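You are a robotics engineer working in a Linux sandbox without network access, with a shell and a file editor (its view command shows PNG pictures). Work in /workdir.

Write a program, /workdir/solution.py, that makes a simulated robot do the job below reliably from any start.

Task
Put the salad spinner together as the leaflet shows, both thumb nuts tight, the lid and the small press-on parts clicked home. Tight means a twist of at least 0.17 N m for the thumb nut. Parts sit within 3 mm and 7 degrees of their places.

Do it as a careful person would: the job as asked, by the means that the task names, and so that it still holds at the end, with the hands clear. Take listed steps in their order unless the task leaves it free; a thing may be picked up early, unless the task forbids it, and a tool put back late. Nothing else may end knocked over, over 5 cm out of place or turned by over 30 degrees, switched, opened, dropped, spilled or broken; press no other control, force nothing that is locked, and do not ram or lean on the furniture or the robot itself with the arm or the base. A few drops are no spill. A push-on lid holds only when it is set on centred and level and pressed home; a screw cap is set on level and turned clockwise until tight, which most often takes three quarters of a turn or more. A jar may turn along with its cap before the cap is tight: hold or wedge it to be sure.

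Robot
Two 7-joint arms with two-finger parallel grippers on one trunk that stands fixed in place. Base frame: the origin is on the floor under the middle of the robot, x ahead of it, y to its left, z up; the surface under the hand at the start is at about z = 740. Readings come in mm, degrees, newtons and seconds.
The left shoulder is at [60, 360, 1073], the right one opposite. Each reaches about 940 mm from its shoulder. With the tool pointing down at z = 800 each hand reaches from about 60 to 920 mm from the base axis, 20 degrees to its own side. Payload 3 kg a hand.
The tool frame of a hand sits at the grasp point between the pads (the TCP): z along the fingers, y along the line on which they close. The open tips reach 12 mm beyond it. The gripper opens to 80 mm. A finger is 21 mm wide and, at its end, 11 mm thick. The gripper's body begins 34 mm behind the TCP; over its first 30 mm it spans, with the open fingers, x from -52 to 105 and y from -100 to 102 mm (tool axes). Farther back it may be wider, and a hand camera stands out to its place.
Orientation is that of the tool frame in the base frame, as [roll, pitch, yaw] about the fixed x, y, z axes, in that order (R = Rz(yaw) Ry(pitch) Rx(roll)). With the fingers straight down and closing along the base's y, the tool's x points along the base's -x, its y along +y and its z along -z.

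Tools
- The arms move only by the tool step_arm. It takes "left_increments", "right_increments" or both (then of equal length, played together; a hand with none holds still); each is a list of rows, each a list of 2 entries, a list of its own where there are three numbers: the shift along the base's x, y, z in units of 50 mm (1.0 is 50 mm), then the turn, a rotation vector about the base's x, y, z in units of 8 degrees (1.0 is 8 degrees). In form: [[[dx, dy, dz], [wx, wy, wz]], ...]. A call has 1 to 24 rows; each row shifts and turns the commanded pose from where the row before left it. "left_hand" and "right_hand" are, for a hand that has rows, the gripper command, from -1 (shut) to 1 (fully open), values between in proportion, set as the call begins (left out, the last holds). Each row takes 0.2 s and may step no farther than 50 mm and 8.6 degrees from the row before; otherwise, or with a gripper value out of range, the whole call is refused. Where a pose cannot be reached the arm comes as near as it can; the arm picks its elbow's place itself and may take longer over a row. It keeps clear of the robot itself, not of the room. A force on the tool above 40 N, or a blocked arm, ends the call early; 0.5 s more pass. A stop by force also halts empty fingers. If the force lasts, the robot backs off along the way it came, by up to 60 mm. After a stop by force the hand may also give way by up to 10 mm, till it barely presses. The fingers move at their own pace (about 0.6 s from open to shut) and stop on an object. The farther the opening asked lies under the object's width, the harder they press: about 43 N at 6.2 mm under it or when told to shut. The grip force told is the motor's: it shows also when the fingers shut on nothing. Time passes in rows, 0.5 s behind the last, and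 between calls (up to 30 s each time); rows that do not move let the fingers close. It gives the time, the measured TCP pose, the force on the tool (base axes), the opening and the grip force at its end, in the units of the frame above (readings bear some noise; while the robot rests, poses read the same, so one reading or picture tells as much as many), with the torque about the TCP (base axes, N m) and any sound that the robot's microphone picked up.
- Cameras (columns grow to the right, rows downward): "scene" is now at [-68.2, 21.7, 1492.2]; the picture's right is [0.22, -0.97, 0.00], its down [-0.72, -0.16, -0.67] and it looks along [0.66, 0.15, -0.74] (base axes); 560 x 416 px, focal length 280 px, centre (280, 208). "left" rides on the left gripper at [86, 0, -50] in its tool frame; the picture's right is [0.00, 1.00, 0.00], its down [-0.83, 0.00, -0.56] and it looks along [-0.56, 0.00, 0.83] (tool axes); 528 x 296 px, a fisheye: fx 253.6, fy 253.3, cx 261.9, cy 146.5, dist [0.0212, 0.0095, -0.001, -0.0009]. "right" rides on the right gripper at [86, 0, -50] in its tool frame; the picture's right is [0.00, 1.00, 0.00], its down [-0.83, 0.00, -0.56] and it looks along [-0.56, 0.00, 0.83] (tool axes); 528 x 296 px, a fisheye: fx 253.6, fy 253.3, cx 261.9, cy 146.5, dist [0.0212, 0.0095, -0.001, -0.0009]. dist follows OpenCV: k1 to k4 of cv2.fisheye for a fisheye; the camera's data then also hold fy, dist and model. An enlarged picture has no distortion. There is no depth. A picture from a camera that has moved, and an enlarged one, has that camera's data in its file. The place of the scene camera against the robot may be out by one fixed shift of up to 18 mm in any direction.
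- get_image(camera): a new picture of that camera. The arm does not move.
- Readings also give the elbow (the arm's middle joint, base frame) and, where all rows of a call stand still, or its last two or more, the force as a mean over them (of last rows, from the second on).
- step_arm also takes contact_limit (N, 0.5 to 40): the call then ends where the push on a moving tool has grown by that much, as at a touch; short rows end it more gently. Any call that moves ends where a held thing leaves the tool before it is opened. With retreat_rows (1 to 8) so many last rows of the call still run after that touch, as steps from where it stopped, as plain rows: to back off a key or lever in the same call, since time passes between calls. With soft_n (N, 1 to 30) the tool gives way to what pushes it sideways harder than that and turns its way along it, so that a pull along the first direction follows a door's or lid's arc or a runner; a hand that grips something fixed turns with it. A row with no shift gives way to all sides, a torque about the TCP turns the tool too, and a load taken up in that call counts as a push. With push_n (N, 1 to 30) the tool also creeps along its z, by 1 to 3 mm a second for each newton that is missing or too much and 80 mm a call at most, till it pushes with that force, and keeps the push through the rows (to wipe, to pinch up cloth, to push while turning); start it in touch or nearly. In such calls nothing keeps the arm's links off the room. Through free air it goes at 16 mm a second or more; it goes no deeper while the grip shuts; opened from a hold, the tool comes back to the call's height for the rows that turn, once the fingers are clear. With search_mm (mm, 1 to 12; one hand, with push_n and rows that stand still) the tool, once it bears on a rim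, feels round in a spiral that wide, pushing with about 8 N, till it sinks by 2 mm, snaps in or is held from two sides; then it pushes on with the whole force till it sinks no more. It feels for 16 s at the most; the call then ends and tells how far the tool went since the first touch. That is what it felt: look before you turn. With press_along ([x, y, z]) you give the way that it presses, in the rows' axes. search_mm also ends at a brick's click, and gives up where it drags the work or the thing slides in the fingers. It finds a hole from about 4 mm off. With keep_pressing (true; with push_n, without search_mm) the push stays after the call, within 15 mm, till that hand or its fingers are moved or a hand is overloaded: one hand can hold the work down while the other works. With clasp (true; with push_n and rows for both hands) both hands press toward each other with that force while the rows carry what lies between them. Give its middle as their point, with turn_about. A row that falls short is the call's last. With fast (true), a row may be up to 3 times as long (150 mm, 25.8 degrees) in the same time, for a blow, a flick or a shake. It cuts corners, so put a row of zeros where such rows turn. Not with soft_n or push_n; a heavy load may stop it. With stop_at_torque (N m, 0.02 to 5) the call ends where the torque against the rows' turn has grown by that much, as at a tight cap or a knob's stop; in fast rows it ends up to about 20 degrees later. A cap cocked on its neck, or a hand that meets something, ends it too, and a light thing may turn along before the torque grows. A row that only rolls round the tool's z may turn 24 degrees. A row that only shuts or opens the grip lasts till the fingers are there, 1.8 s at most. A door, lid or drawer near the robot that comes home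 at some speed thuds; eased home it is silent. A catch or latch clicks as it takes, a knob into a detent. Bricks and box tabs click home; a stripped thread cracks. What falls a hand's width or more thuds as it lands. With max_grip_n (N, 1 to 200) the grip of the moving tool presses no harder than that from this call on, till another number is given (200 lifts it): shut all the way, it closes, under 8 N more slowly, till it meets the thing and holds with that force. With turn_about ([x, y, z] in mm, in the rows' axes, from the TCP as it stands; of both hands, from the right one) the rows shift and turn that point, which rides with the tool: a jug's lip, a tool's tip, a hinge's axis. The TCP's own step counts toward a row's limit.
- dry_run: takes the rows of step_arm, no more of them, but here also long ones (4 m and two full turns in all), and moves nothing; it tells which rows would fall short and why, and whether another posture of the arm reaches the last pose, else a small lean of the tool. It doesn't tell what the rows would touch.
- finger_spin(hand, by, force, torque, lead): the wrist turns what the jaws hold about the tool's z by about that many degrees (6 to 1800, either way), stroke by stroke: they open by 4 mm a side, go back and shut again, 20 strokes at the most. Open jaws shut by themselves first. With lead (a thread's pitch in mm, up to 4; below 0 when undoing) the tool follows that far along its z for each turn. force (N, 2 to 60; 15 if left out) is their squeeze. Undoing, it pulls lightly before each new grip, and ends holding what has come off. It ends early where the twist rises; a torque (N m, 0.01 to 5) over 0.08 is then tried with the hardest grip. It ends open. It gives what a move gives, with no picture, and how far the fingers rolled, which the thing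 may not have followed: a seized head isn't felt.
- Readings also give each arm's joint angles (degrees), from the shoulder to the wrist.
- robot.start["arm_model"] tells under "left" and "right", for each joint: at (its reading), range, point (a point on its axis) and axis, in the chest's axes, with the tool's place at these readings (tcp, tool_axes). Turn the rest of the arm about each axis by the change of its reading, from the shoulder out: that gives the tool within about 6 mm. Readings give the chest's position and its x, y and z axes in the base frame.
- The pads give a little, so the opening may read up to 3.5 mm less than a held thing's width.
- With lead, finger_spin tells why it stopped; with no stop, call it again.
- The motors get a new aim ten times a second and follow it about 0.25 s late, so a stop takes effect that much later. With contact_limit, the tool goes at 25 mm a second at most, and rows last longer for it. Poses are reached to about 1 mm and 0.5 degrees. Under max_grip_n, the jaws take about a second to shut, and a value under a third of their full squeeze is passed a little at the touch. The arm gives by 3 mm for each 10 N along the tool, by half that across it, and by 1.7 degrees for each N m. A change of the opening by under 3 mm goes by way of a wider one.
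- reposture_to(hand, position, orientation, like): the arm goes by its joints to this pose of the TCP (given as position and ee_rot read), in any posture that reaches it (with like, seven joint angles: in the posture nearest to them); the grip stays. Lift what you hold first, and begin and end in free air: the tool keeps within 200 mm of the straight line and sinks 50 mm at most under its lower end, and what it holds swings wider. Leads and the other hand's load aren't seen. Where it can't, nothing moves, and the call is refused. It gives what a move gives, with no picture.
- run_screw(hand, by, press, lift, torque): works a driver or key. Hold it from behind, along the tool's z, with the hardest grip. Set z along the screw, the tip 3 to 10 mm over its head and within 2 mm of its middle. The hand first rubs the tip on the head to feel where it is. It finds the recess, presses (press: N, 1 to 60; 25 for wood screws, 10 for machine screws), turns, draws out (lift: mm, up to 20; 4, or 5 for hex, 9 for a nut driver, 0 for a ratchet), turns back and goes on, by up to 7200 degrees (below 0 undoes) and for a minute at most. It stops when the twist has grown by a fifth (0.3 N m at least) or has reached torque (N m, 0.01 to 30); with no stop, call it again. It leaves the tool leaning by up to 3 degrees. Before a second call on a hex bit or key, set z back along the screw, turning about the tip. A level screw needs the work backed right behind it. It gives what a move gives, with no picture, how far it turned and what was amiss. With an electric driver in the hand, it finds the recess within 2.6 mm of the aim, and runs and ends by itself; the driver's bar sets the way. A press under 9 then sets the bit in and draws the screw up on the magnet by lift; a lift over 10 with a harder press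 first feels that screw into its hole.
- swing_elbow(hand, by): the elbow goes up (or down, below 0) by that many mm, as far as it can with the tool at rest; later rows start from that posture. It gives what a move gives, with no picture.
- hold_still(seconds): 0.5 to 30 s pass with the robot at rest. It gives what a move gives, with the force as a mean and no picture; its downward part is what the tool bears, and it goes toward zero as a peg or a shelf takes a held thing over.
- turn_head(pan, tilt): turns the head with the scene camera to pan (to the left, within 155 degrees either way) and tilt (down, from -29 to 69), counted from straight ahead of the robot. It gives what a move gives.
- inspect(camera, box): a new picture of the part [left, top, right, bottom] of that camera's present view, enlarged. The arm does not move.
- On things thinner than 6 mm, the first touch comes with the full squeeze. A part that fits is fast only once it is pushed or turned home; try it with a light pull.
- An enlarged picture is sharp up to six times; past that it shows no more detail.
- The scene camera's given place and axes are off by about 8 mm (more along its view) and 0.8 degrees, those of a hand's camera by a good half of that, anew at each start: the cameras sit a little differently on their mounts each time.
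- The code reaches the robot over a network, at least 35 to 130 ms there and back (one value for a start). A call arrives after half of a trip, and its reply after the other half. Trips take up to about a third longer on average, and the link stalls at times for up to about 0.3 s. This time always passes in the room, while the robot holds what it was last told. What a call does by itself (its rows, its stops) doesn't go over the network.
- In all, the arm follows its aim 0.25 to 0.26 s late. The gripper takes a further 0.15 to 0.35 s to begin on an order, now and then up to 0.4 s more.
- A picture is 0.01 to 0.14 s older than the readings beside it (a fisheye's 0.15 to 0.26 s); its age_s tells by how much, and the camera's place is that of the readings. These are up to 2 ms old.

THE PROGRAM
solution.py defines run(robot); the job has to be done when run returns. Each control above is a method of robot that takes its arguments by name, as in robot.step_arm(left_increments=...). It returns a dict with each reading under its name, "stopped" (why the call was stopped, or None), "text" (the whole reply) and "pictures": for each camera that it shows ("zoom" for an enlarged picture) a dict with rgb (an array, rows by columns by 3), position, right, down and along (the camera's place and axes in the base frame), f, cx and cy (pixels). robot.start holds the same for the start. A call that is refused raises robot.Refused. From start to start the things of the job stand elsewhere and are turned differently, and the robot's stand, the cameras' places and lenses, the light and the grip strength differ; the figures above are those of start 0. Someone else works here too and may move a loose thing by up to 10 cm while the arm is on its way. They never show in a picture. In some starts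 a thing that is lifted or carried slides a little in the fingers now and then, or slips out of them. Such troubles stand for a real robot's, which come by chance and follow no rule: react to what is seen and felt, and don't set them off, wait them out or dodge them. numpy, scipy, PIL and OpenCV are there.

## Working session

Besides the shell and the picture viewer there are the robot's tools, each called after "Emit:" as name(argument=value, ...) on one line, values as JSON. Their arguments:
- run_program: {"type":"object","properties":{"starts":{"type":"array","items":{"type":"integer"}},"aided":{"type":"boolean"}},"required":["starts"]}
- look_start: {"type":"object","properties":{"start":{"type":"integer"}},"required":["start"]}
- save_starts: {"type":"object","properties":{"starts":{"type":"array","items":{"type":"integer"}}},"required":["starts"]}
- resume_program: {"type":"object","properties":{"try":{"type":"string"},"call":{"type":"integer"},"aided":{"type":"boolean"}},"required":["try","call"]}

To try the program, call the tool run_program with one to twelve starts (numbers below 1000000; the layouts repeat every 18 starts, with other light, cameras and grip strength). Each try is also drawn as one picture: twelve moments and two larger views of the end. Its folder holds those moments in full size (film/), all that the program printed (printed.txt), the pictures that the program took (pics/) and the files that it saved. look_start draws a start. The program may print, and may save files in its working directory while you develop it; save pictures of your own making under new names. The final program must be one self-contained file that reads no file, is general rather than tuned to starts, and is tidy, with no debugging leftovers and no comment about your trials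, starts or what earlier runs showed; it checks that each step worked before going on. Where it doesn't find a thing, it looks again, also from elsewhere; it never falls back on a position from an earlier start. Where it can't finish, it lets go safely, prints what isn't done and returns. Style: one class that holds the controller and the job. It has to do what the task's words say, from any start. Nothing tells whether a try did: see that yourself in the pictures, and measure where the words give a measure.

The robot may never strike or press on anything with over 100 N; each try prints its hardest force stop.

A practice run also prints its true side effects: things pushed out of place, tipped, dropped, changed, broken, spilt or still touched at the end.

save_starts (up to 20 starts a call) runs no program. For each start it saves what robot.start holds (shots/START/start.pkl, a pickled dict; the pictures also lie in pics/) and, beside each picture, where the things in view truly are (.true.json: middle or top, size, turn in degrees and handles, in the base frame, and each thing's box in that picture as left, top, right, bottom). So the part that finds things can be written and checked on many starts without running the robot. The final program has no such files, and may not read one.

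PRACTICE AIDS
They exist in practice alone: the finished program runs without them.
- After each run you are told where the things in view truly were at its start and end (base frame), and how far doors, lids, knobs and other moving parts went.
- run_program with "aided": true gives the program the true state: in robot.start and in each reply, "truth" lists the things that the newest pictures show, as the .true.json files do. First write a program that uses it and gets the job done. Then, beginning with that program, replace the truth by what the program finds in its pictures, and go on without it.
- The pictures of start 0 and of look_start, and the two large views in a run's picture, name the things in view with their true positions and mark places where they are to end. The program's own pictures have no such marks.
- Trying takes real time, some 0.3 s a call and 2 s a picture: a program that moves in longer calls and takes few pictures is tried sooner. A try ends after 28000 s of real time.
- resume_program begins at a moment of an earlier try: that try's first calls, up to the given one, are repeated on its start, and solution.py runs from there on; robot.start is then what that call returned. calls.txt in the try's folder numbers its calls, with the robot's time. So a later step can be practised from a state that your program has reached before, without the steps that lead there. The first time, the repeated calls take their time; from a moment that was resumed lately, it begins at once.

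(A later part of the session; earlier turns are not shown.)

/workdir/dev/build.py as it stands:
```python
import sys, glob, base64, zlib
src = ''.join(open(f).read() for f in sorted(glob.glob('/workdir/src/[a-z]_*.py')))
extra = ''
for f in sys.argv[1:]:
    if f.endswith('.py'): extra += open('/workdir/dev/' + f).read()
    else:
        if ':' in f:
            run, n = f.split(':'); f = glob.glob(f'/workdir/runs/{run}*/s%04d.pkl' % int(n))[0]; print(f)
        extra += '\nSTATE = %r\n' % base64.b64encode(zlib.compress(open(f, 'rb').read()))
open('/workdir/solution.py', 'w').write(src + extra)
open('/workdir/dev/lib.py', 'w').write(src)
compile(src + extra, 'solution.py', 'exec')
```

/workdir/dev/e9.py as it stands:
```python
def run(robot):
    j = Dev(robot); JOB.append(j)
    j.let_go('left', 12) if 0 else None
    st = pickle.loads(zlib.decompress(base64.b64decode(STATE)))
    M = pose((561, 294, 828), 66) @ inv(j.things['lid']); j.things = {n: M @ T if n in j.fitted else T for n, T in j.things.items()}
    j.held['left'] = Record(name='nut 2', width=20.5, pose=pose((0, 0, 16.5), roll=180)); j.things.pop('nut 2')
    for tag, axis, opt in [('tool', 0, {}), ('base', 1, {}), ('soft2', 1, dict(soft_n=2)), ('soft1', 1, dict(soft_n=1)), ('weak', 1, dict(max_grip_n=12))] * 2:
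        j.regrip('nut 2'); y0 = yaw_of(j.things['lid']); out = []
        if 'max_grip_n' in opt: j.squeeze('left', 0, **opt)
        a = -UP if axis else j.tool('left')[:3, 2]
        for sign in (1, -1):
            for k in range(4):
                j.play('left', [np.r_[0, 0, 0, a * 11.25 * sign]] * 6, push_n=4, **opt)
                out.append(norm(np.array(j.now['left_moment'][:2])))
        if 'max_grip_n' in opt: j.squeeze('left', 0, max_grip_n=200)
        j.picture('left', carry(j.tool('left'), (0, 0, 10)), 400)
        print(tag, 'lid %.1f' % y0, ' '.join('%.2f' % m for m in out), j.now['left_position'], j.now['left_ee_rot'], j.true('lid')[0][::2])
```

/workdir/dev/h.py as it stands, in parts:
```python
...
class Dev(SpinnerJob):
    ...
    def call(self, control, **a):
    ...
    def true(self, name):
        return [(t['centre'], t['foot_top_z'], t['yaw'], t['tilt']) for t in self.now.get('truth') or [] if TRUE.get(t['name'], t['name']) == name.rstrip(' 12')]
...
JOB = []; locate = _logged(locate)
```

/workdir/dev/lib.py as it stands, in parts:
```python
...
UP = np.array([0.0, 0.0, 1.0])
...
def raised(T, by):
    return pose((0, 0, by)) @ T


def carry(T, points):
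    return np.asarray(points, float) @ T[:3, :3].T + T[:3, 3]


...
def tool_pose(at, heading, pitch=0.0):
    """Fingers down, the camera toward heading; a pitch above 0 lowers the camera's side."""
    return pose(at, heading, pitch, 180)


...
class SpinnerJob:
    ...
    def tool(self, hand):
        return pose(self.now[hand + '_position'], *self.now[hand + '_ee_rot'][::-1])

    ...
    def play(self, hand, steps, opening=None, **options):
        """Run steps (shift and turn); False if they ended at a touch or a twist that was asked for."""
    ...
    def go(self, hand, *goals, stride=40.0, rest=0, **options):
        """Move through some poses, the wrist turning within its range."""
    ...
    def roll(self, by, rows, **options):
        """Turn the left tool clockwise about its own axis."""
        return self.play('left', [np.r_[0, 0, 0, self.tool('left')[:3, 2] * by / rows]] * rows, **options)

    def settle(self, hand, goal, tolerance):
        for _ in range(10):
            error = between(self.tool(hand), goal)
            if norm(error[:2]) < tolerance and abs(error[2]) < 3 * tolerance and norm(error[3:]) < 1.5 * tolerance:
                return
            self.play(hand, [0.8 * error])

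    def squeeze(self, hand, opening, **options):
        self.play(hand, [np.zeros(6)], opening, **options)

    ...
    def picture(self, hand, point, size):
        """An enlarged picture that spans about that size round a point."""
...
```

Emit:
resume_program(try="030_start0", call=412, aided=true)

```text
start 0: the program crashed; ended at 592 s after 6 calls; force stops 0; side effects: none; picture: runs/032_start0/film.png
truly, at the start (base frame, mm): spinner bowl middle [566.0, 288.0, 790.0], turned 83.0 degrees; pivot bush middle [653.0, -65.0, 752.0], turned -131.0 degrees; spinner basket middle [757.0, 531.0, 792.0], turned -91.0 degrees; small gear middle [623.0, -221.0, 745.0], turned -13.0 degrees; idler gear middle [601.0, 114.0, 745.0], turned 67.0 degrees; large gear middle [660.0, 6.0, 768.0], turned -90.0 degrees; gear cover middle [745.0, -64.0, 758.0], turned -90.0 degrees; spinner crank middle [523.0, -245.0, 753.0], turned 53.0 degrees; spinner lid middle [541.0, 525.0, 778.0], turned 3.0 degrees; thumb nut middle [725.0, 136.0, 747.0], turned -64.0 degrees; thumb nut middle [483.0, 96.0, 747.0], turned 175.0 degrees; brake button middle [821.0, -114.0, 751.0], turned 180.0 degrees; drain stopper middle [478.0, 144.0, 751.0], turned 56.0 degrees; axle cap middle [455.0, -128.0, 746.0], turned 134.0 degrees; spinner grip middle [846.0, 8.0, 750.0], turned 94.0 degrees; gear tray middle [645.0, -64.0, 749.0], turned -90.0 degrees
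truly, at the end (base frame, mm): spinner bowl middle [565.0, 293.0, 790.0], turned 65.0 degrees; spinner basket middle [561.0, 294.0, 802.0], turned -113.0 degrees; large gear middle [585.0, 347.0, 869.0], turned -22.0 degrees; gear cover middle [576.0, 305.0, 859.0], turned 66.0 degrees; spinner crank middle [523.0, -245.0, 753.0], turned 53.0 degrees; spinner lid middle [561.0, 294.0, 866.0], turned 66.0 degrees; thumb nut middle [540.0, 247.0, 868.0], turned -38.0 degrees; thumb nut middle [613.0, 297.0, 871.0], turned 37.0 degrees; drain stopper middle [478.0, 144.0, 751.0], turned 56.0 degrees; axle cap middle [455.0, -128.0, 746.0], turned 134.0 degrees; spinner grip middle [846.0, 8.0, 750.0], turned 94.0 degrees; spinner leaflet middle [979.0, 293.0, 873.0], turned -89.0 degrees; red napkin middle [616.0, -596.0, 762.0]; gear tray middle [645.0, -64.0, 749.0], turned -90.0 degrees
Traceback (most recent call last):
  File "solution.py", line 1401, in run
    j.regrip('nut 2'); y0 = yaw_of(j.things['lid']); out = []
    ~~~~~~~~^^^^^^^^^
  File "solution.py", line 1299, in regrip
    self.roll(wrist_turn('left', self.tool('left')) - STROKE / 2, 12)
    ~~~~~~~~~^^^^^^^^^^^^^^^^^^^^^^^^^^^^^^^^^^^^^^^^^^^^^^^^^^^^^^^^
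  File "solution.py", line 886, in roll
    return self.play('left', [np.r_[0, 0, 0, self.tool('left')[:3, 2] * by / rows]] * rows, **options)
           ~~~~~~~~~^^^^^^^^^^^^^^^^^^^^^^^^^^^^^^^^^^^^^^^^^^^^^^^^^^^^^^^^^^^^^^^^^^^^^^^^^^^^^^^^^^
  File "solution.py", line 863, in play
    stopped = self.call('step_arm', **{hand + '_increments': rows[first:first + 24]}, **options)['stopped']
              ~~~~~~~~~^^^^^^^^^^^^^^^^^^^^^^^^^^^^^^^^^^^^^^^^^^^^^^^^^^^^^^^^^^^^^^^^^^^^^^^^^
  File "solution.py", line 1368, in call
    r = super().call(control, **a); self.n += 1
  File "solution.py", line 846, in call
    reply = getattr(self.robot, control)(**arguments)
Refused: row 1 steps farther than a row can; nothing moved
```

```bash
cd /workdir && sed -i "s/    j.let_go('left', 12) if 0 else None/    j.roll(48, 8, push_n=4)/" dev/e9.py; python dev/build.py h.py e9.py 028:347
```

```text
/workdir/runs/028_start0/s0347.pkl
```

Emit:
resume_program(try="030_start0", call=412, aided=true)

```text
start 0: the program crashed; ended at 721 s after 92 calls; force stops 0; side effects: none; picture: runs/033_start0/film.png
truly, at the start (base frame, mm): spinner bowl middle [566.0, 288.0, 790.0], turned 83.0 degrees; pivot bush middle [653.0, -65.0, 752.0], turned -131.0 degrees; spinner basket middle [757.0, 531.0, 792.0], turned -91.0 degrees; small gear middle [623.0, -221.0, 745.0], turned -13.0 degrees; idler gear middle [601.0, 114.0, 745.0], turned 67.0 degrees; large gear middle [660.0, 6.0, 768.0], turned -90.0 degrees; gear cover middle [745.0, -64.0, 758.0], turned -90.0 degrees; spinner crank middle [523.0, -245.0, 753.0], turned 53.0 degrees; spinner lid middle [541.0, 525.0, 778.0], turned 3.0 degrees; thumb nut middle [725.0, 136.0, 747.0], turned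 -64.0 degrees; thumb nut middle [483.0, 96.0, 747.0], turned 175.0 degrees; brake button middle [821.0, -114.0, 751.0], turned 180.0 degrees; drain stopper middle [478.0, 144.0, 751.0], turned 56.0 degrees; axle cap middle [455.0, -128.0, 746.0], turned 134.0 degrees; spinner grip middle [846.0, 8.0, 750.0], turned 94.0 degrees; gear tray middle [645.0, -64.0, 749.0], turned -90.0 degrees
truly, at the end (base frame, mm): spinner bowl middle [582.0, 333.0, 790.0], turned 13.0 degrees; spinner basket middle [581.0, 337.0, 802.0], turned -161.0 degrees; large gear middle [638.0, 349.0, 869.0], turned -74.0 degrees; gear cover middle [598.0, 331.0, 859.0], turned 13.0 degrees; spinner crank middle [523.0, -245.0, 753.0], turned 53.0 degrees; spinner lid middle [581.0, 336.0, 866.0], turned 13.0 degrees; thumb nut middle [530.0, 324.0, 868.0], turned -90.0 degrees; thumb nut middle [615.0, 297.0, 872.0], turned -8.0 degrees; drain stopper middle [478.0, 144.0, 751.0], turned 56.0 degrees; axle cap middle [455.0, -128.0, 746.0], turned 134.0 degrees; spinner grip middle [846.0, 8.0, 750.0], turned 94.0 degrees; spinner leaflet middle [979.0, 293.0, 873.0], turned -89.0 degrees; red napkin middle [616.0, -596.0, 762.0]; gear tray middle [645.0, -64.0, 749.0], turned -90.0 degrees
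tool lid 65.7 0.06 0.07 0.19 0.37 0.02 0.06 0.06 0.10 [613.7, 294.4, 880.7] [-179.9, 0.4, -96.4] ([570.0, 324.0, 866.0], 30.0)
base lid 29.6 0.06 0.02 0.09 0.05 0.04 0.01 0.03 0.04 [614.3, 295.3, 881.9] [179.8, -0.2, -96.5] ([571.0, 324.0, 866.0], 30.0)
soft2 lid 29.5 0.20 0.08 0.09 0.04 0.07 0.03 0.07 0.09 [614.0, 295.8, 881.0] [-179.8, -0.1, -96.6] ([571.0, 325.0, 866.0], 29.0)
soft1 lid 28.4 0.12 0.06 0.02 0.13 0.01 0.09 0.04 0.06 [614.5, 296.6, 880.7] [-179.8, 0.2, -97.0] ([575.0, 329.0, 866.0], 22.0)
weak lid 26.6 0.09 0.07 0.05 0.28 0.08 0.03 0.09 0.04 [615.4, 298.5, 878.6] [179.9, 0.3, -96.4] ([581.0, 336.0, 866.0], 13.0)
Traceback (most recent call last):
  File "solution.py", line 1401, in run
    j.regrip('nut 2'); y0 = yaw_of(j.things['lid']); out = []
    ~~~~~~~~^^^^^^^^^
  File "solution.py", line 1306, in regrip
    raise RuntimeError(f'the {name} is not on its stud')
RuntimeError: the nut 2 is not on its stud
```

```bash
cd /workdir && cat > dev/e9.py <<'E'
def run(robot):
    j = Dev(robot); JOB.append(j)
    j.roll(48, 8, push_n=4)
    j.squeeze('left', 29); j.go('left', raised(j.tool('left'), 16))
    T = tool_pose((613, 297, 877), -96.5); j.go('left', raised(T, 16), T); j.settle('left', T, 0.6)
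    P = np.array([595, 330, 905.0])
    for k in range(9):
        j.play('left', [np.r_[0, 0, 0, -UP * 7.5]] * 4); j.picture('left', carry(j.tool('left'), (0, 0, 10)), 400)
        print(j.now['left_position'], j.now['left_ee_rot'], j.now['left_force'], j.now['left_moment'], j.true('lid')[0][::2])
    j.call('get_image', camera='scene')
E
python dev/build.py h.py e9.py 028:347
```

```text
/workdir/runs/028_start0/s0347.pkl
```

Emit:
resume_program(try="030_start0", call=412, aided=true)

```text
start 0: the program crashed; ended at 612 s after 29 calls; force stops 0; side effects: spinner lid is still touched; spinner nut is still touched; picture: runs/034_start0/film.png
truly, at the start (base frame, mm): spinner bowl middle [566.0, 288.0, 790.0], turned 83.0 degrees; pivot bush middle [653.0, -65.0, 752.0], turned -131.0 degrees; spinner basket middle [757.0, 531.0, 792.0], turned -91.0 degrees; small gear middle [623.0, -221.0, 745.0], turned -13.0 degrees; idler gear middle [601.0, 114.0, 745.0], turned 67.0 degrees; large gear middle [660.0, 6.0, 768.0], turned -90.0 degrees; gear cover middle [745.0, -64.0, 758.0], turned -90.0 degrees; spinner crank middle [523.0, -245.0, 753.0], turned 53.0 degrees; spinner lid middle [541.0, 525.0, 778.0], turned 3.0 degrees; thumb nut middle [725.0, 136.0, 747.0], turned -64.0 degrees; thumb nut middle [483.0, 96.0, 747.0], turned 175.0 degrees; brake button middle [821.0, -114.0, 751.0], turned 180.0 degrees; drain stopper middle [478.0, 144.0, 751.0], turned 56.0 degrees; axle cap middle [455.0, -128.0, 746.0], turned 134.0 degrees; spinner grip middle [846.0, 8.0, 750.0], turned 94.0 degrees; gear tray middle [645.0, -64.0, 749.0], turned -90.0 degrees
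truly, at the end (base frame, mm): spinner bowl middle [579.0, 334.0, 790.0], turned 18.0 degrees; spinner basket middle [579.0, 338.0, 802.0], turned -172.0 degrees; large gear middle [633.0, 356.0, 869.0], turned -70.0 degrees; gear cover middle [595.0, 335.0, 859.0], turned 18.0 degrees; spinner crank middle [523.0, -245.0, 753.0], turned 53.0 degrees; spinner lid middle [578.0, 338.0, 866.0], turned 18.0 degrees; thumb nut middle [529.0, 322.0, 868.0], turned -85.0 degrees; thumb nut middle [615.0, 302.0, 871.0], turned -64.0 degrees; drain stopper middle [478.0, 144.0, 751.0], turned 56.0 degrees; axle cap middle [455.0, -128.0, 746.0], turned 134.0 degrees; spinner grip middle [846.0, 8.0, 750.0], turned 94.0 degrees; spinner leaflet middle [979.0, 293.0, 873.0], turned -89.0 degrees; gear tray middle [645.0, -64.0, 749.0], turned -90.0 degrees; red napkin middle [616.0, -596.0, 762.0]
[613.2, 296.2, 876.3] [179.9, 0.2, -126.6] [0.2, -0.5, 0.1] [0.0, 0.03, -0.01] ([561.0, 294.0, 866.0], 66.0)
[613.6, 296.7, 877.5] [-179.8, 0.2, -156.4] [-0.6, -0.3, -0.2] [-0.03, 0.0, -0.03] ([561.0, 294.0, 866.0], 66.0)
[614.4, 296.4, 877.6] [180.0, 0.1, 173.5] [1.2, 0.2, 0.8] [-0.03, 0.03, -0.05] ([561.0, 294.0, 866.0], 66.0)
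[613.8, 296.9, 876.9] [179.9, -0.1, 143.4] [0.5, -0.2, -0.5] [-0.02, 0.02, 0.02] ([561.0, 294.0, 866.0], 66.0)
[613.7, 296.6, 876.0] [179.8, -0.2, 113.2] [1.6, 0.1, -0.9] [-0.01, 0.0, -0.01] ([561.0, 294.0, 866.0], 66.0)
[613.5, 296.7, 876.5] [179.9, -0.2, 83.6] [0.0, 0.0, 0.7] [-0.02, -0.03, 0.02] ([561.0, 294.0, 866.0], 66.0)
[613.6, 295.6, 876.6] [180.0, -0.2, 53.2] [0.2, 0.0, -0.8] [0.01, 0.01, -0.01] ([561.0, 294.0, 866.0], 66.0)
[613.4, 297.5, 878.9] [-179.8, -0.3, 23.8] [-4.0, 0.7, 4.0] [0.32, 0.05, 0.16] ([562.0, 316.0, 866.0], 46.0)
[613.3, 297.7, 878.7] [-179.6, -0.3, -6.4] [-0.3, 3.4, 5.6] [0.26, -0.11, 0.08] ([578.0, 338.0, 866.0], 18.0)
Traceback (most recent call last):
  File "solution.py", line 1403, in run
    j.call('get_image', camera='scene')
    ~~~~~~^^^^^^^^^^^^^^^^^^^^^^^^^^^^^
  File "solution.py", line 1377, in call
    self.note(h[0], control if control != 'step_arm' else '', who, *self.reading(h), odd or '')
                                                                    ~~~~~~~~~~~~^^^
  File "solution.py", line 1381, in reading
    return L[h + '_position'], L[h + '_ee_rot'], 'F', L[h + '_force'], 'M', L[h + '_moment'], 'w', L[h + '_gripper_width']
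           ~^^^^^^^^^^^^^^^^^
KeyError: 'scene_position'
```

```bash
cd /workdir && wc -l src/*.py dev/*.py && cat dev/build.py
```

```text
   322 src/a_geometry.py
   297 src/b_parts.py
   205 src/c_survey.py
   522 src/d_job.py
    69 dev/base.py
    12 dev/build.py
    20 dev/data.py
    30 dev/e1.py
    11 dev/e2.py
     9 dev/e3.py
    20 dev/e4.py
    19 dev/e5.py
    13 dev/e6.py
    27 dev/e7.py
    31 dev/e8.py
    10 dev/e9.py
    47 dev/h.py
  1346 dev/lib.py
     5 dev/mk0.py
    20 dev/mont.py
    12 dev/pm.py
    10 dev/t1.py
    13 dev/t10.py
    18 dev/t11.py
    15 dev/t12.py
    42 dev/t13.py
    16 dev/t14.py
     9 dev/t15.py
    30 dev/t2.py
    23 dev/t3.py
    30 dev/t4.py
    36 dev/t5.py
     9 dev/t6.py
    34 dev/t7.py
     7 dev/t8.py
    24 dev/t9.py
    48 dev/tools.py
    10 dev/truth.py
    59 dev/x.py
  3480 total
import sys, glob, base64, zlib
src = ''.join(open(f).read() for f in sorted(glob.glob('/workdir/src/[a-z]_*.py')))
extra = ''
for f in sys.argv[1:]:
    if f.endswith('.py'): extra += open('/workdir/dev/' + f).read()
    else:
        if ':' in f:
            run, n = f.split(':'); f = glob.glob(f'/workdir/runs/{run}*/s%04d.pkl' % int(n))[0]; print(f)
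        extra += '\nSTATE = %r\n' % base64.b64encode(zlib.compress(open(f, 'rb').read()))
open('/workdir/solution.py', 'w').write(src + extra)
open('/workdir/dev/lib.py', 'w').write(src)
compile(src + extra, 'solution.py', 'exec')
```

```bash
cd /workdir && cat src/a_geometry.py
```

```text
from functools import cache, reduce
from types import SimpleNamespace as Record

import cv2
import numpy as np
from scipy import ndimage
from scipy.optimize import linear_sum_assignment
from scipy.spatial import ConvexHull
from scipy.spatial.distance import cdist
from scipy.spatial.transform import Rotation

UP = np.array([0.0, 0.0, 1.0])


# ---------------------------------------------------------------- poses (4 x 4, mm and degrees)

def pose(xyz=(0, 0, 0), yaw=0.0, pitch=0.0, roll=0.0):
    angles = np.radians([yaw, pitch, roll])
    (a, b, c), (p, q, r) = np.cos(angles).tolist(), np.sin(angles).tolist()
    return np.array([[a * b, a * q * r - p * c, a * q * c + p * r, xyz[0]],
                     [p * b, p * q * r + a * c, p * q * c - a * r, xyz[1]],
                     [-q, b * r, b * c, xyz[2]], [0, 0, 0, 1.0]])


def twist(six):
    """The pose of a shift and a rotation vector."""
    T = pose(six[:3])
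    T[:3, :3] = Rotation.from_rotvec(six[3:], degrees=True).as_matrix()
    return T


def between(A, B):
    """The shift and the rotation vector, in base axes, that lead from pose A to pose B."""
    turn = Rotation.from_matrix(B[:3, :3] @ A[:3, :3].T).as_rotvec(degrees=True)
    return np.r_[B[:3, 3] - A[:3, 3], turn]


def stepped(T, six):
    """T shifted, and turned about its own origin, in base axes."""
    out = T.copy()
    out[:3, :3] = twist(six)[:3, :3] @ T[:3, :3]
    out[:3, 3] += six[:3]
    return out


def raised(T, by):
    return pose((0, 0, by)) @ T


def carry(T, points):
    return np.asarray(points, float) @ T[:3, :3].T + T[:3, 3]


def inv(T):
    return np.linalg.inv(T)


def norm(v):
    return np.sqrt(np.einsum('...i,...i', v, v))


def bearing(v):
    return np.degrees(np.arctan2(v[1], v[0]))


def yaw_of(T):
    return bearing(T[:3, 0])


def lean_of(T):
    return np.degrees(np.arccos(np.clip(T[2, 2], -1, 1)))


def wrap(angle, period=360.0):
    return (angle + period / 2) % period - period / 2


def polar(radius, angle, z=0.0):
    return np.array([radius * np.cos(np.radians(angle)), radius * np.sin(np.radians(angle)), z])


# ---------------------------------------------------------------- shapes

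def circle(radius, z=0.0, at=(0, 0), n=32):
    a = np.arange(n) * 2 * np.pi / n
    return np.c_[at[0] + radius * np.cos(a), at[1] + radius * np.sin(a), np.full(n, float(z))]


def slab(length, width, z):
    return np.array([[1, -1, 0], [1, 1, 0], [-1, 1, 0], [-1, -1, 0]]) * [length / 2, width / 2, 0] + z * UP


def lathe(profile, at=(0, 0), n=32):
    return [circle(r, z, at, n) for r, z in profile]


def hull(discs, z):
    """The outline round some discs (x, y, radius)."""
    points = np.vstack([circle(r, z, (x, y), 48) for x, y, r in discs])
    return points[ConvexHull(points[:, :2]).vertices]


def teeth(count, root, tip, thickness, z, phase=0.0):
    flank = [(root, -thickness / 2), ((root + tip) / 2, -thickness / 2), (tip, -thickness / 8)]
    tooth = np.array([(x, y, z) for x, y in flank + [(x, -y) for x, y in flank[::-1]]])
    return np.vstack([carry(pose(yaw=phase + 360 * k / count), tooth) for k in range(count)])


def shape(solids, marks=()):
    """A mesh from solids (stacks of anticlockwise rings, from the foot up) and outlines drawn on them."""
    points, faces = [], []
    for rings in solids:
        n, first = len(rings[0]), len(points)
        points += [*np.vstack(rings), rings[0].mean(0), rings[-1].mean(0)]
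        foot, top, last = len(points) - 2, len(points) - 1, first + (len(rings) - 1) * n
        for i in range(n):
            j = (i + 1) % n
            faces += [(foot, first + j, first + i), (top, last + i, last + j)]
            for a in range(first, last, n):
                faces += [(a + i, a + j, a + n + j), (a + i, a + n + j, a + n + i)]
    owner = {(f[k], f[(k + 1) % 3]): i for i, f in enumerate(faces) for k in range(3)}
    edges = [e for e in owner if e[0] < e[1]]
    sides = np.array([(owner[a, b], owner[b, a]) for a, b in edges])
    drawn = []
    for ring in marks:
        drawn += [(len(points) + i, len(points) + (i + 1) % len(ring)) for i in range(len(ring))]
        points += list(ring)
    points, faces = np.array(points), np.array(faces)
    normals = np.cross(*(points[faces[:, k]] - points[faces[:, 0]] for k in (1, 2)))
    normals /= norm(normals)[:, None] + 1e-12
    sharp = np.sum(normals[sides[:, 0]] * normals[sides[:, 1]], 1) < 0.45
    return Record(points=points, faces=faces, normals=normals, edges=np.array(edges), sides=sides,
                  sharp=sharp, drawn=np.array(drawn, int).reshape(-1, 2))


def facing(mesh, eye):
    return np.sum(mesh.normals * (eye - mesh.points[mesh.faces[:, 0]]), 1) > 1e-6


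def hidden(mesh, eye, points):
    """Which of the points the mesh hides from the eye (all in the mesh's frame)."""
    corners = mesh.points[mesh.faces[facing(mesh, eye)]] - eye
    if not len(corners) or not len(points):
        return np.zeros(len(points), bool)
    shares = np.linalg.inv(corners.transpose(2, 0, 1).swapaxes(0, 1)).astype(np.float32)
    rays = (points - eye).T.astype(np.float32)
    a, b, c = (shares[:, k] @ rays for k in range(3))
    return ((a > 0) & (b > 0) & (c > 0) & (a + b + c > 1.004)).any(0)


def contour(mesh, eye, count, wanted=lambda points: np.ones(len(points), bool)):
    """Evenly spread points, with their tangents, on the wanted edges that the eye sees of the mesh."""
    front = facing(mesh, eye)[mesh.sides]
    edges = np.vstack([mesh.edges[(front[:, 0] != front[:, 1]) | (front.all(1) & mesh.sharp)], mesh.drawn])
    start, run = mesh.points[edges[:, 0]], np.diff(mesh.points[edges], axis=1)[:, 0]
    sight = (start - eye) / norm(start - eye)[:, None]
    lengths = norm(np.cross(run, sight)) + 1e-9
    ends = np.cumsum(lengths)
    spots = (np.arange(8 * count) + 0.5) * ends[-1] / (8 * count)
    k = np.searchsorted(ends, spots)
    share = 1 - (ends[k] - spots) / lengths[k]
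    points = start[k] + share[:, None] * run[k]
    seen = np.flatnonzero(wanted(points))
    seen = seen[::max(1, round(len(seen) / count))]
    seen = seen[~hidden(mesh, eye, points[seen])]
    return Record(points=points[seen], tangents=(run[k] / norm(run[k])[:, None])[seen],
                  edges=edges[k][seen], share=share[seen])


# ---------------------------------------------------------------- pictures

def view_of(picture, correction, blinds=()):
    """A picture with its camera's corrected pose and the blinds (mesh, pose) that stand in it."""
    given = np.eye(4)
    axes = np.c_[picture['right'], picture['down'], picture['along']]
    given[:3, :3], given[:3, 3] = Rotation.from_matrix(axes).as_matrix(), picture['position']
    rgb = np.asarray(picture['rgb'])
    return Record(rgb=rgb, tone=cv2.GaussianBlur(np.log(rgb.astype(np.float32) + 20), (0, 0), 0.8),
                  given=given, pose=given @ correction, blinds=list(blinds), dist=picture.get('dist'),
                  f=np.array([picture['f'], picture.get('fy', picture['f'])]),
                  centre=np.array([picture['cx'], picture['cy']]) - 0.5)


def pixels(view, local):
    """The pixels of points given in the camera's frame."""
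    if view.dist is None:
        return view.centre + view.f * local[..., :2] / np.maximum(local[..., 2:], 1e-3)
    off = norm(local[..., :2]) + 1e-9
    angle = np.arctan2(off, local[..., 2])
    angle = angle * (1 + sum(k * np.minimum(angle, 1.4) ** (2 * i + 2) for i, k in enumerate(view.dist)))
    return view.centre + view.f * local[..., :2] * (angle / off)[..., None]


def project(view, points):
    return pixels(view, carry(inv(view.pose), points))


def on_level(view, pixel, z):
    """Where the ray through a pixel of an enlarged picture meets the level z."""
    flat = (np.asarray(pixel, float) - view.centre) / view.f
    ray = np.concatenate([flat, np.ones_like(flat[..., :1])], -1) @ view.pose[:3, :3].T
    return view.pose[:3, 3] + ray * ((z - view.pose[2, 3]) / ray[..., 2:])


def sample(image, at):
    return cv2.remap(image, at.astype(np.float32), None, cv2.INTER_LINEAR, borderMode=cv2.BORDER_REPLICATE)


def within(view, at, margin=3):
    return np.all((at >= margin) & (at <= np.array(view.rgb.shape[1::-1]) - 1 - margin), -1)


def traced(view, T, line):
    """The pixels and the picture's normals of a contour of a thing at pose T."""
    at = project(view, carry(T, line.points))
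    along = project(view, carry(T, line.points + 0.05 * line.tangents)) - at
    along /= norm(along)[:, None] + 1e-12
    return at, along[:, ::-1] * [1, -1]


def edges_near(view, at, normals, reach):
    """For each pixel: how far along its normal the likeliest edge lies, and how clear it is (0 to 1)."""
    steps = np.arange(-reach - 2, reach + 2.1, 0.5)
    line = at[:, None] + steps[:, None] * normals[:, None]
    aside = normals[:, None, ::-1] * [1, -1]
    tone = sum(sample(view.tone, line + s * aside) for s in (-1.5, 0, 1.5)) / 3
    slope = norm(tone[:, 2:] - tone[:, :-2])
    before, here, after = slope[:, :-2], slope[:, 1:-1], slope[:, 2:]
    peaks = np.where((here >= before) & (here > after), here, 0)
    clear = peaks ** 2 / (peaks ** 2 + 0.04 ** 2)
    best = np.argmax(clear * peaks ** 0.3 * np.exp(-0.7 * (steps[2:-2] / reach) ** 2), 1)
    b, h, a = (v[np.arange(len(at)), best] for v in (before, here, after))
    fraction = np.clip(0.5 * (b - a) / np.minimum(b - 2 * h + a, -1e-9), -0.5, 0.5)
    return steps[2:-2][best] + 0.5 * fraction, clear[np.arange(len(at)), best]


# ---------------------------------------------------------------- fitting shapes to pictures

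def visible(view, mesh, T, blinds, count):
    """The contour of a thing at pose T, without what is out of the picture or behind a blind."""
    eye = view.pose[:3, 3]
    line = contour(mesh, carry(inv(T), eye), count, lambda points: within(view, project(view, carry(T, points))))
    world, keep = carry(T, line.points), np.ones(len(line.points), bool)
    for blind, B in [*view.blinds, *blinds]:
        keep[keep] = ~hidden(blind, carry(inv(B), eye), carry(inv(B), world[keep]))
    return Record(points=line.points[keep], tangents=line.tangents[keep])


def fit(views, mesh, T, spread, blinds=(), reaches=(9, 5, 3, 2), count=400, mount_spread=None):
    """Move a thing's pose until its contours lie on the pictures' edges.

    spread tells how far each coordinate of the pose (shift and turn, in base axes) may be off.
    With mount_spread the camera's correction is found too. The score is the share of the contour
    that lies on an edge.
    """
    spread = np.r_[spread, mount_spread if mount_spread is not None else np.zeros(6)]
    free = np.flatnonzero(spread)
    stiffness = 1 / spread[free] ** 2
    x, score, seen = np.zeros(12), 0.0, 0
    for reach in reaches:
        here, marks = stepped(T, x[:6]), []
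        for view in views:
            moved = Record(**{**vars(view), 'pose': view.pose @ twist(x[6:])})
            line = visible(moved, mesh, here, blinds, count)
            if len(line.points):
                at, normals = traced(moved, here, line)
                off, clear = edges_near(moved, at, normals, reach)
                marks.append((view, line.points, at + off[:, None] * normals, normals, clear))
        seen = sum(len(m[1]) for m in marks)
        if seen < 20:
            return Record(pose=T, mount=np.eye(4), score=0.0, seen=seen)

        def misses(y):
            thing, mount = stepped(T, y[:6]), twist(y[6:])
            return np.concatenate([np.sum((pixels(v, carry(inv(v.pose @ mount) @ thing, p)) - goal) * n, 1)
                                   for v, p, goal, n, _ in marks])

        clear, miss = np.concatenate([m[4] for m in marks]), misses(x)
        slopes = np.stack([(misses(x + 1e-3 * np.eye(12)[k]) - miss) / 1e-3 for k in free], 1)
        step = np.zeros(len(free))
        for width in (1, 1, 0.6, 0.4, 0.3, 0.25, 0.25, 0.25):
            weight = 0.2 * clear / (1 + ((miss + slopes @ step) / (width * reach + 0.3)) ** 2) ** 2
            step = np.linalg.solve(slopes.T @ (slopes * weight[:, None]) + np.diag(stiffness),
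                                   -slopes.T @ (weight * miss) - stiffness * x[free])
        x[free] += step
        score = float(np.mean(clear * np.exp(-((miss + slopes @ step) / 1.3) ** 2)))
    return Record(pose=stepped(T, x[:6]), mount=twist(x[6:]), score=score, seen=seen)


def edge_directions(view):
    """For each pixel on an edge, twice the edge's direction as a vector."""
    gx, gy = (cv2.Sobel(view.tone, cv2.CV_32F, *d) / 8 for d in ((1, 0), (0, 1)))
    field = np.dstack([np.sum(gx * gx - gy * gy, 2), np.sum(2 * gx * gy, 2)])
    return field / (norm(field)[..., None] + 0.04 ** 2)


def locate(view, mesh, guesses, radius, spread, blinds=(), axes=((1, 0, 0), (0, 1, 0)), keep=3, count=400):
    """The best fit of a thing that lies within radius (mm, along two axes) of one of the guessed poses."""
    scale = view.f[0] / norm(guesses[0][:3, 3] - view.pose[:3, 3])
    step = max(radius / 14, 2 / scale)
    if not hasattr(view, 'directions'):
        view.directions = edge_directions(view)
    field = cv2.GaussianBlur(view.directions, (0, 0), 0.6 * step * scale)
    span = np.arange(-radius, radius + step / 2, step)
    shifts = np.array([(a, b) for a in span for b in span if np.hypot(a, b) <= radius + step]) @ np.array(axes)
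    ranked = []
    for T in guesses:
        line = visible(view, mesh, T, blinds, count // 2)
        if len(line.points) < 15:
            continue
        nx, ny = traced(view, T, line)[1].T
        at = project(view, carry(T, line.points) + shifts[:, None])
        match = np.sum(sample(field, at) * np.c_[nx * nx - ny * ny, 2 * nx * ny], 2) * within(view, at)
        match = match.mean(1)
        for _ in range(1 + keep // len(guesses)):
            k = np.argmax(match)
            ranked.append((match[k], pose(shifts[k]) @ T))
            match[norm(shifts - shifts[k]) < 2.5 * step] = -1
    ranked.sort(key=lambda r: -r[0])
    first = max(5, min(16, int(1.2 * step * scale) + 2))
    fits = [fit([view], mesh, T, spread, blinds, (first, 6, 4, 2), count) for _, T in ranked[:keep]]
    return max(fits, key=lambda f: f.score, default=Record(pose=guesses[0], score=0.0, seen=0))
```

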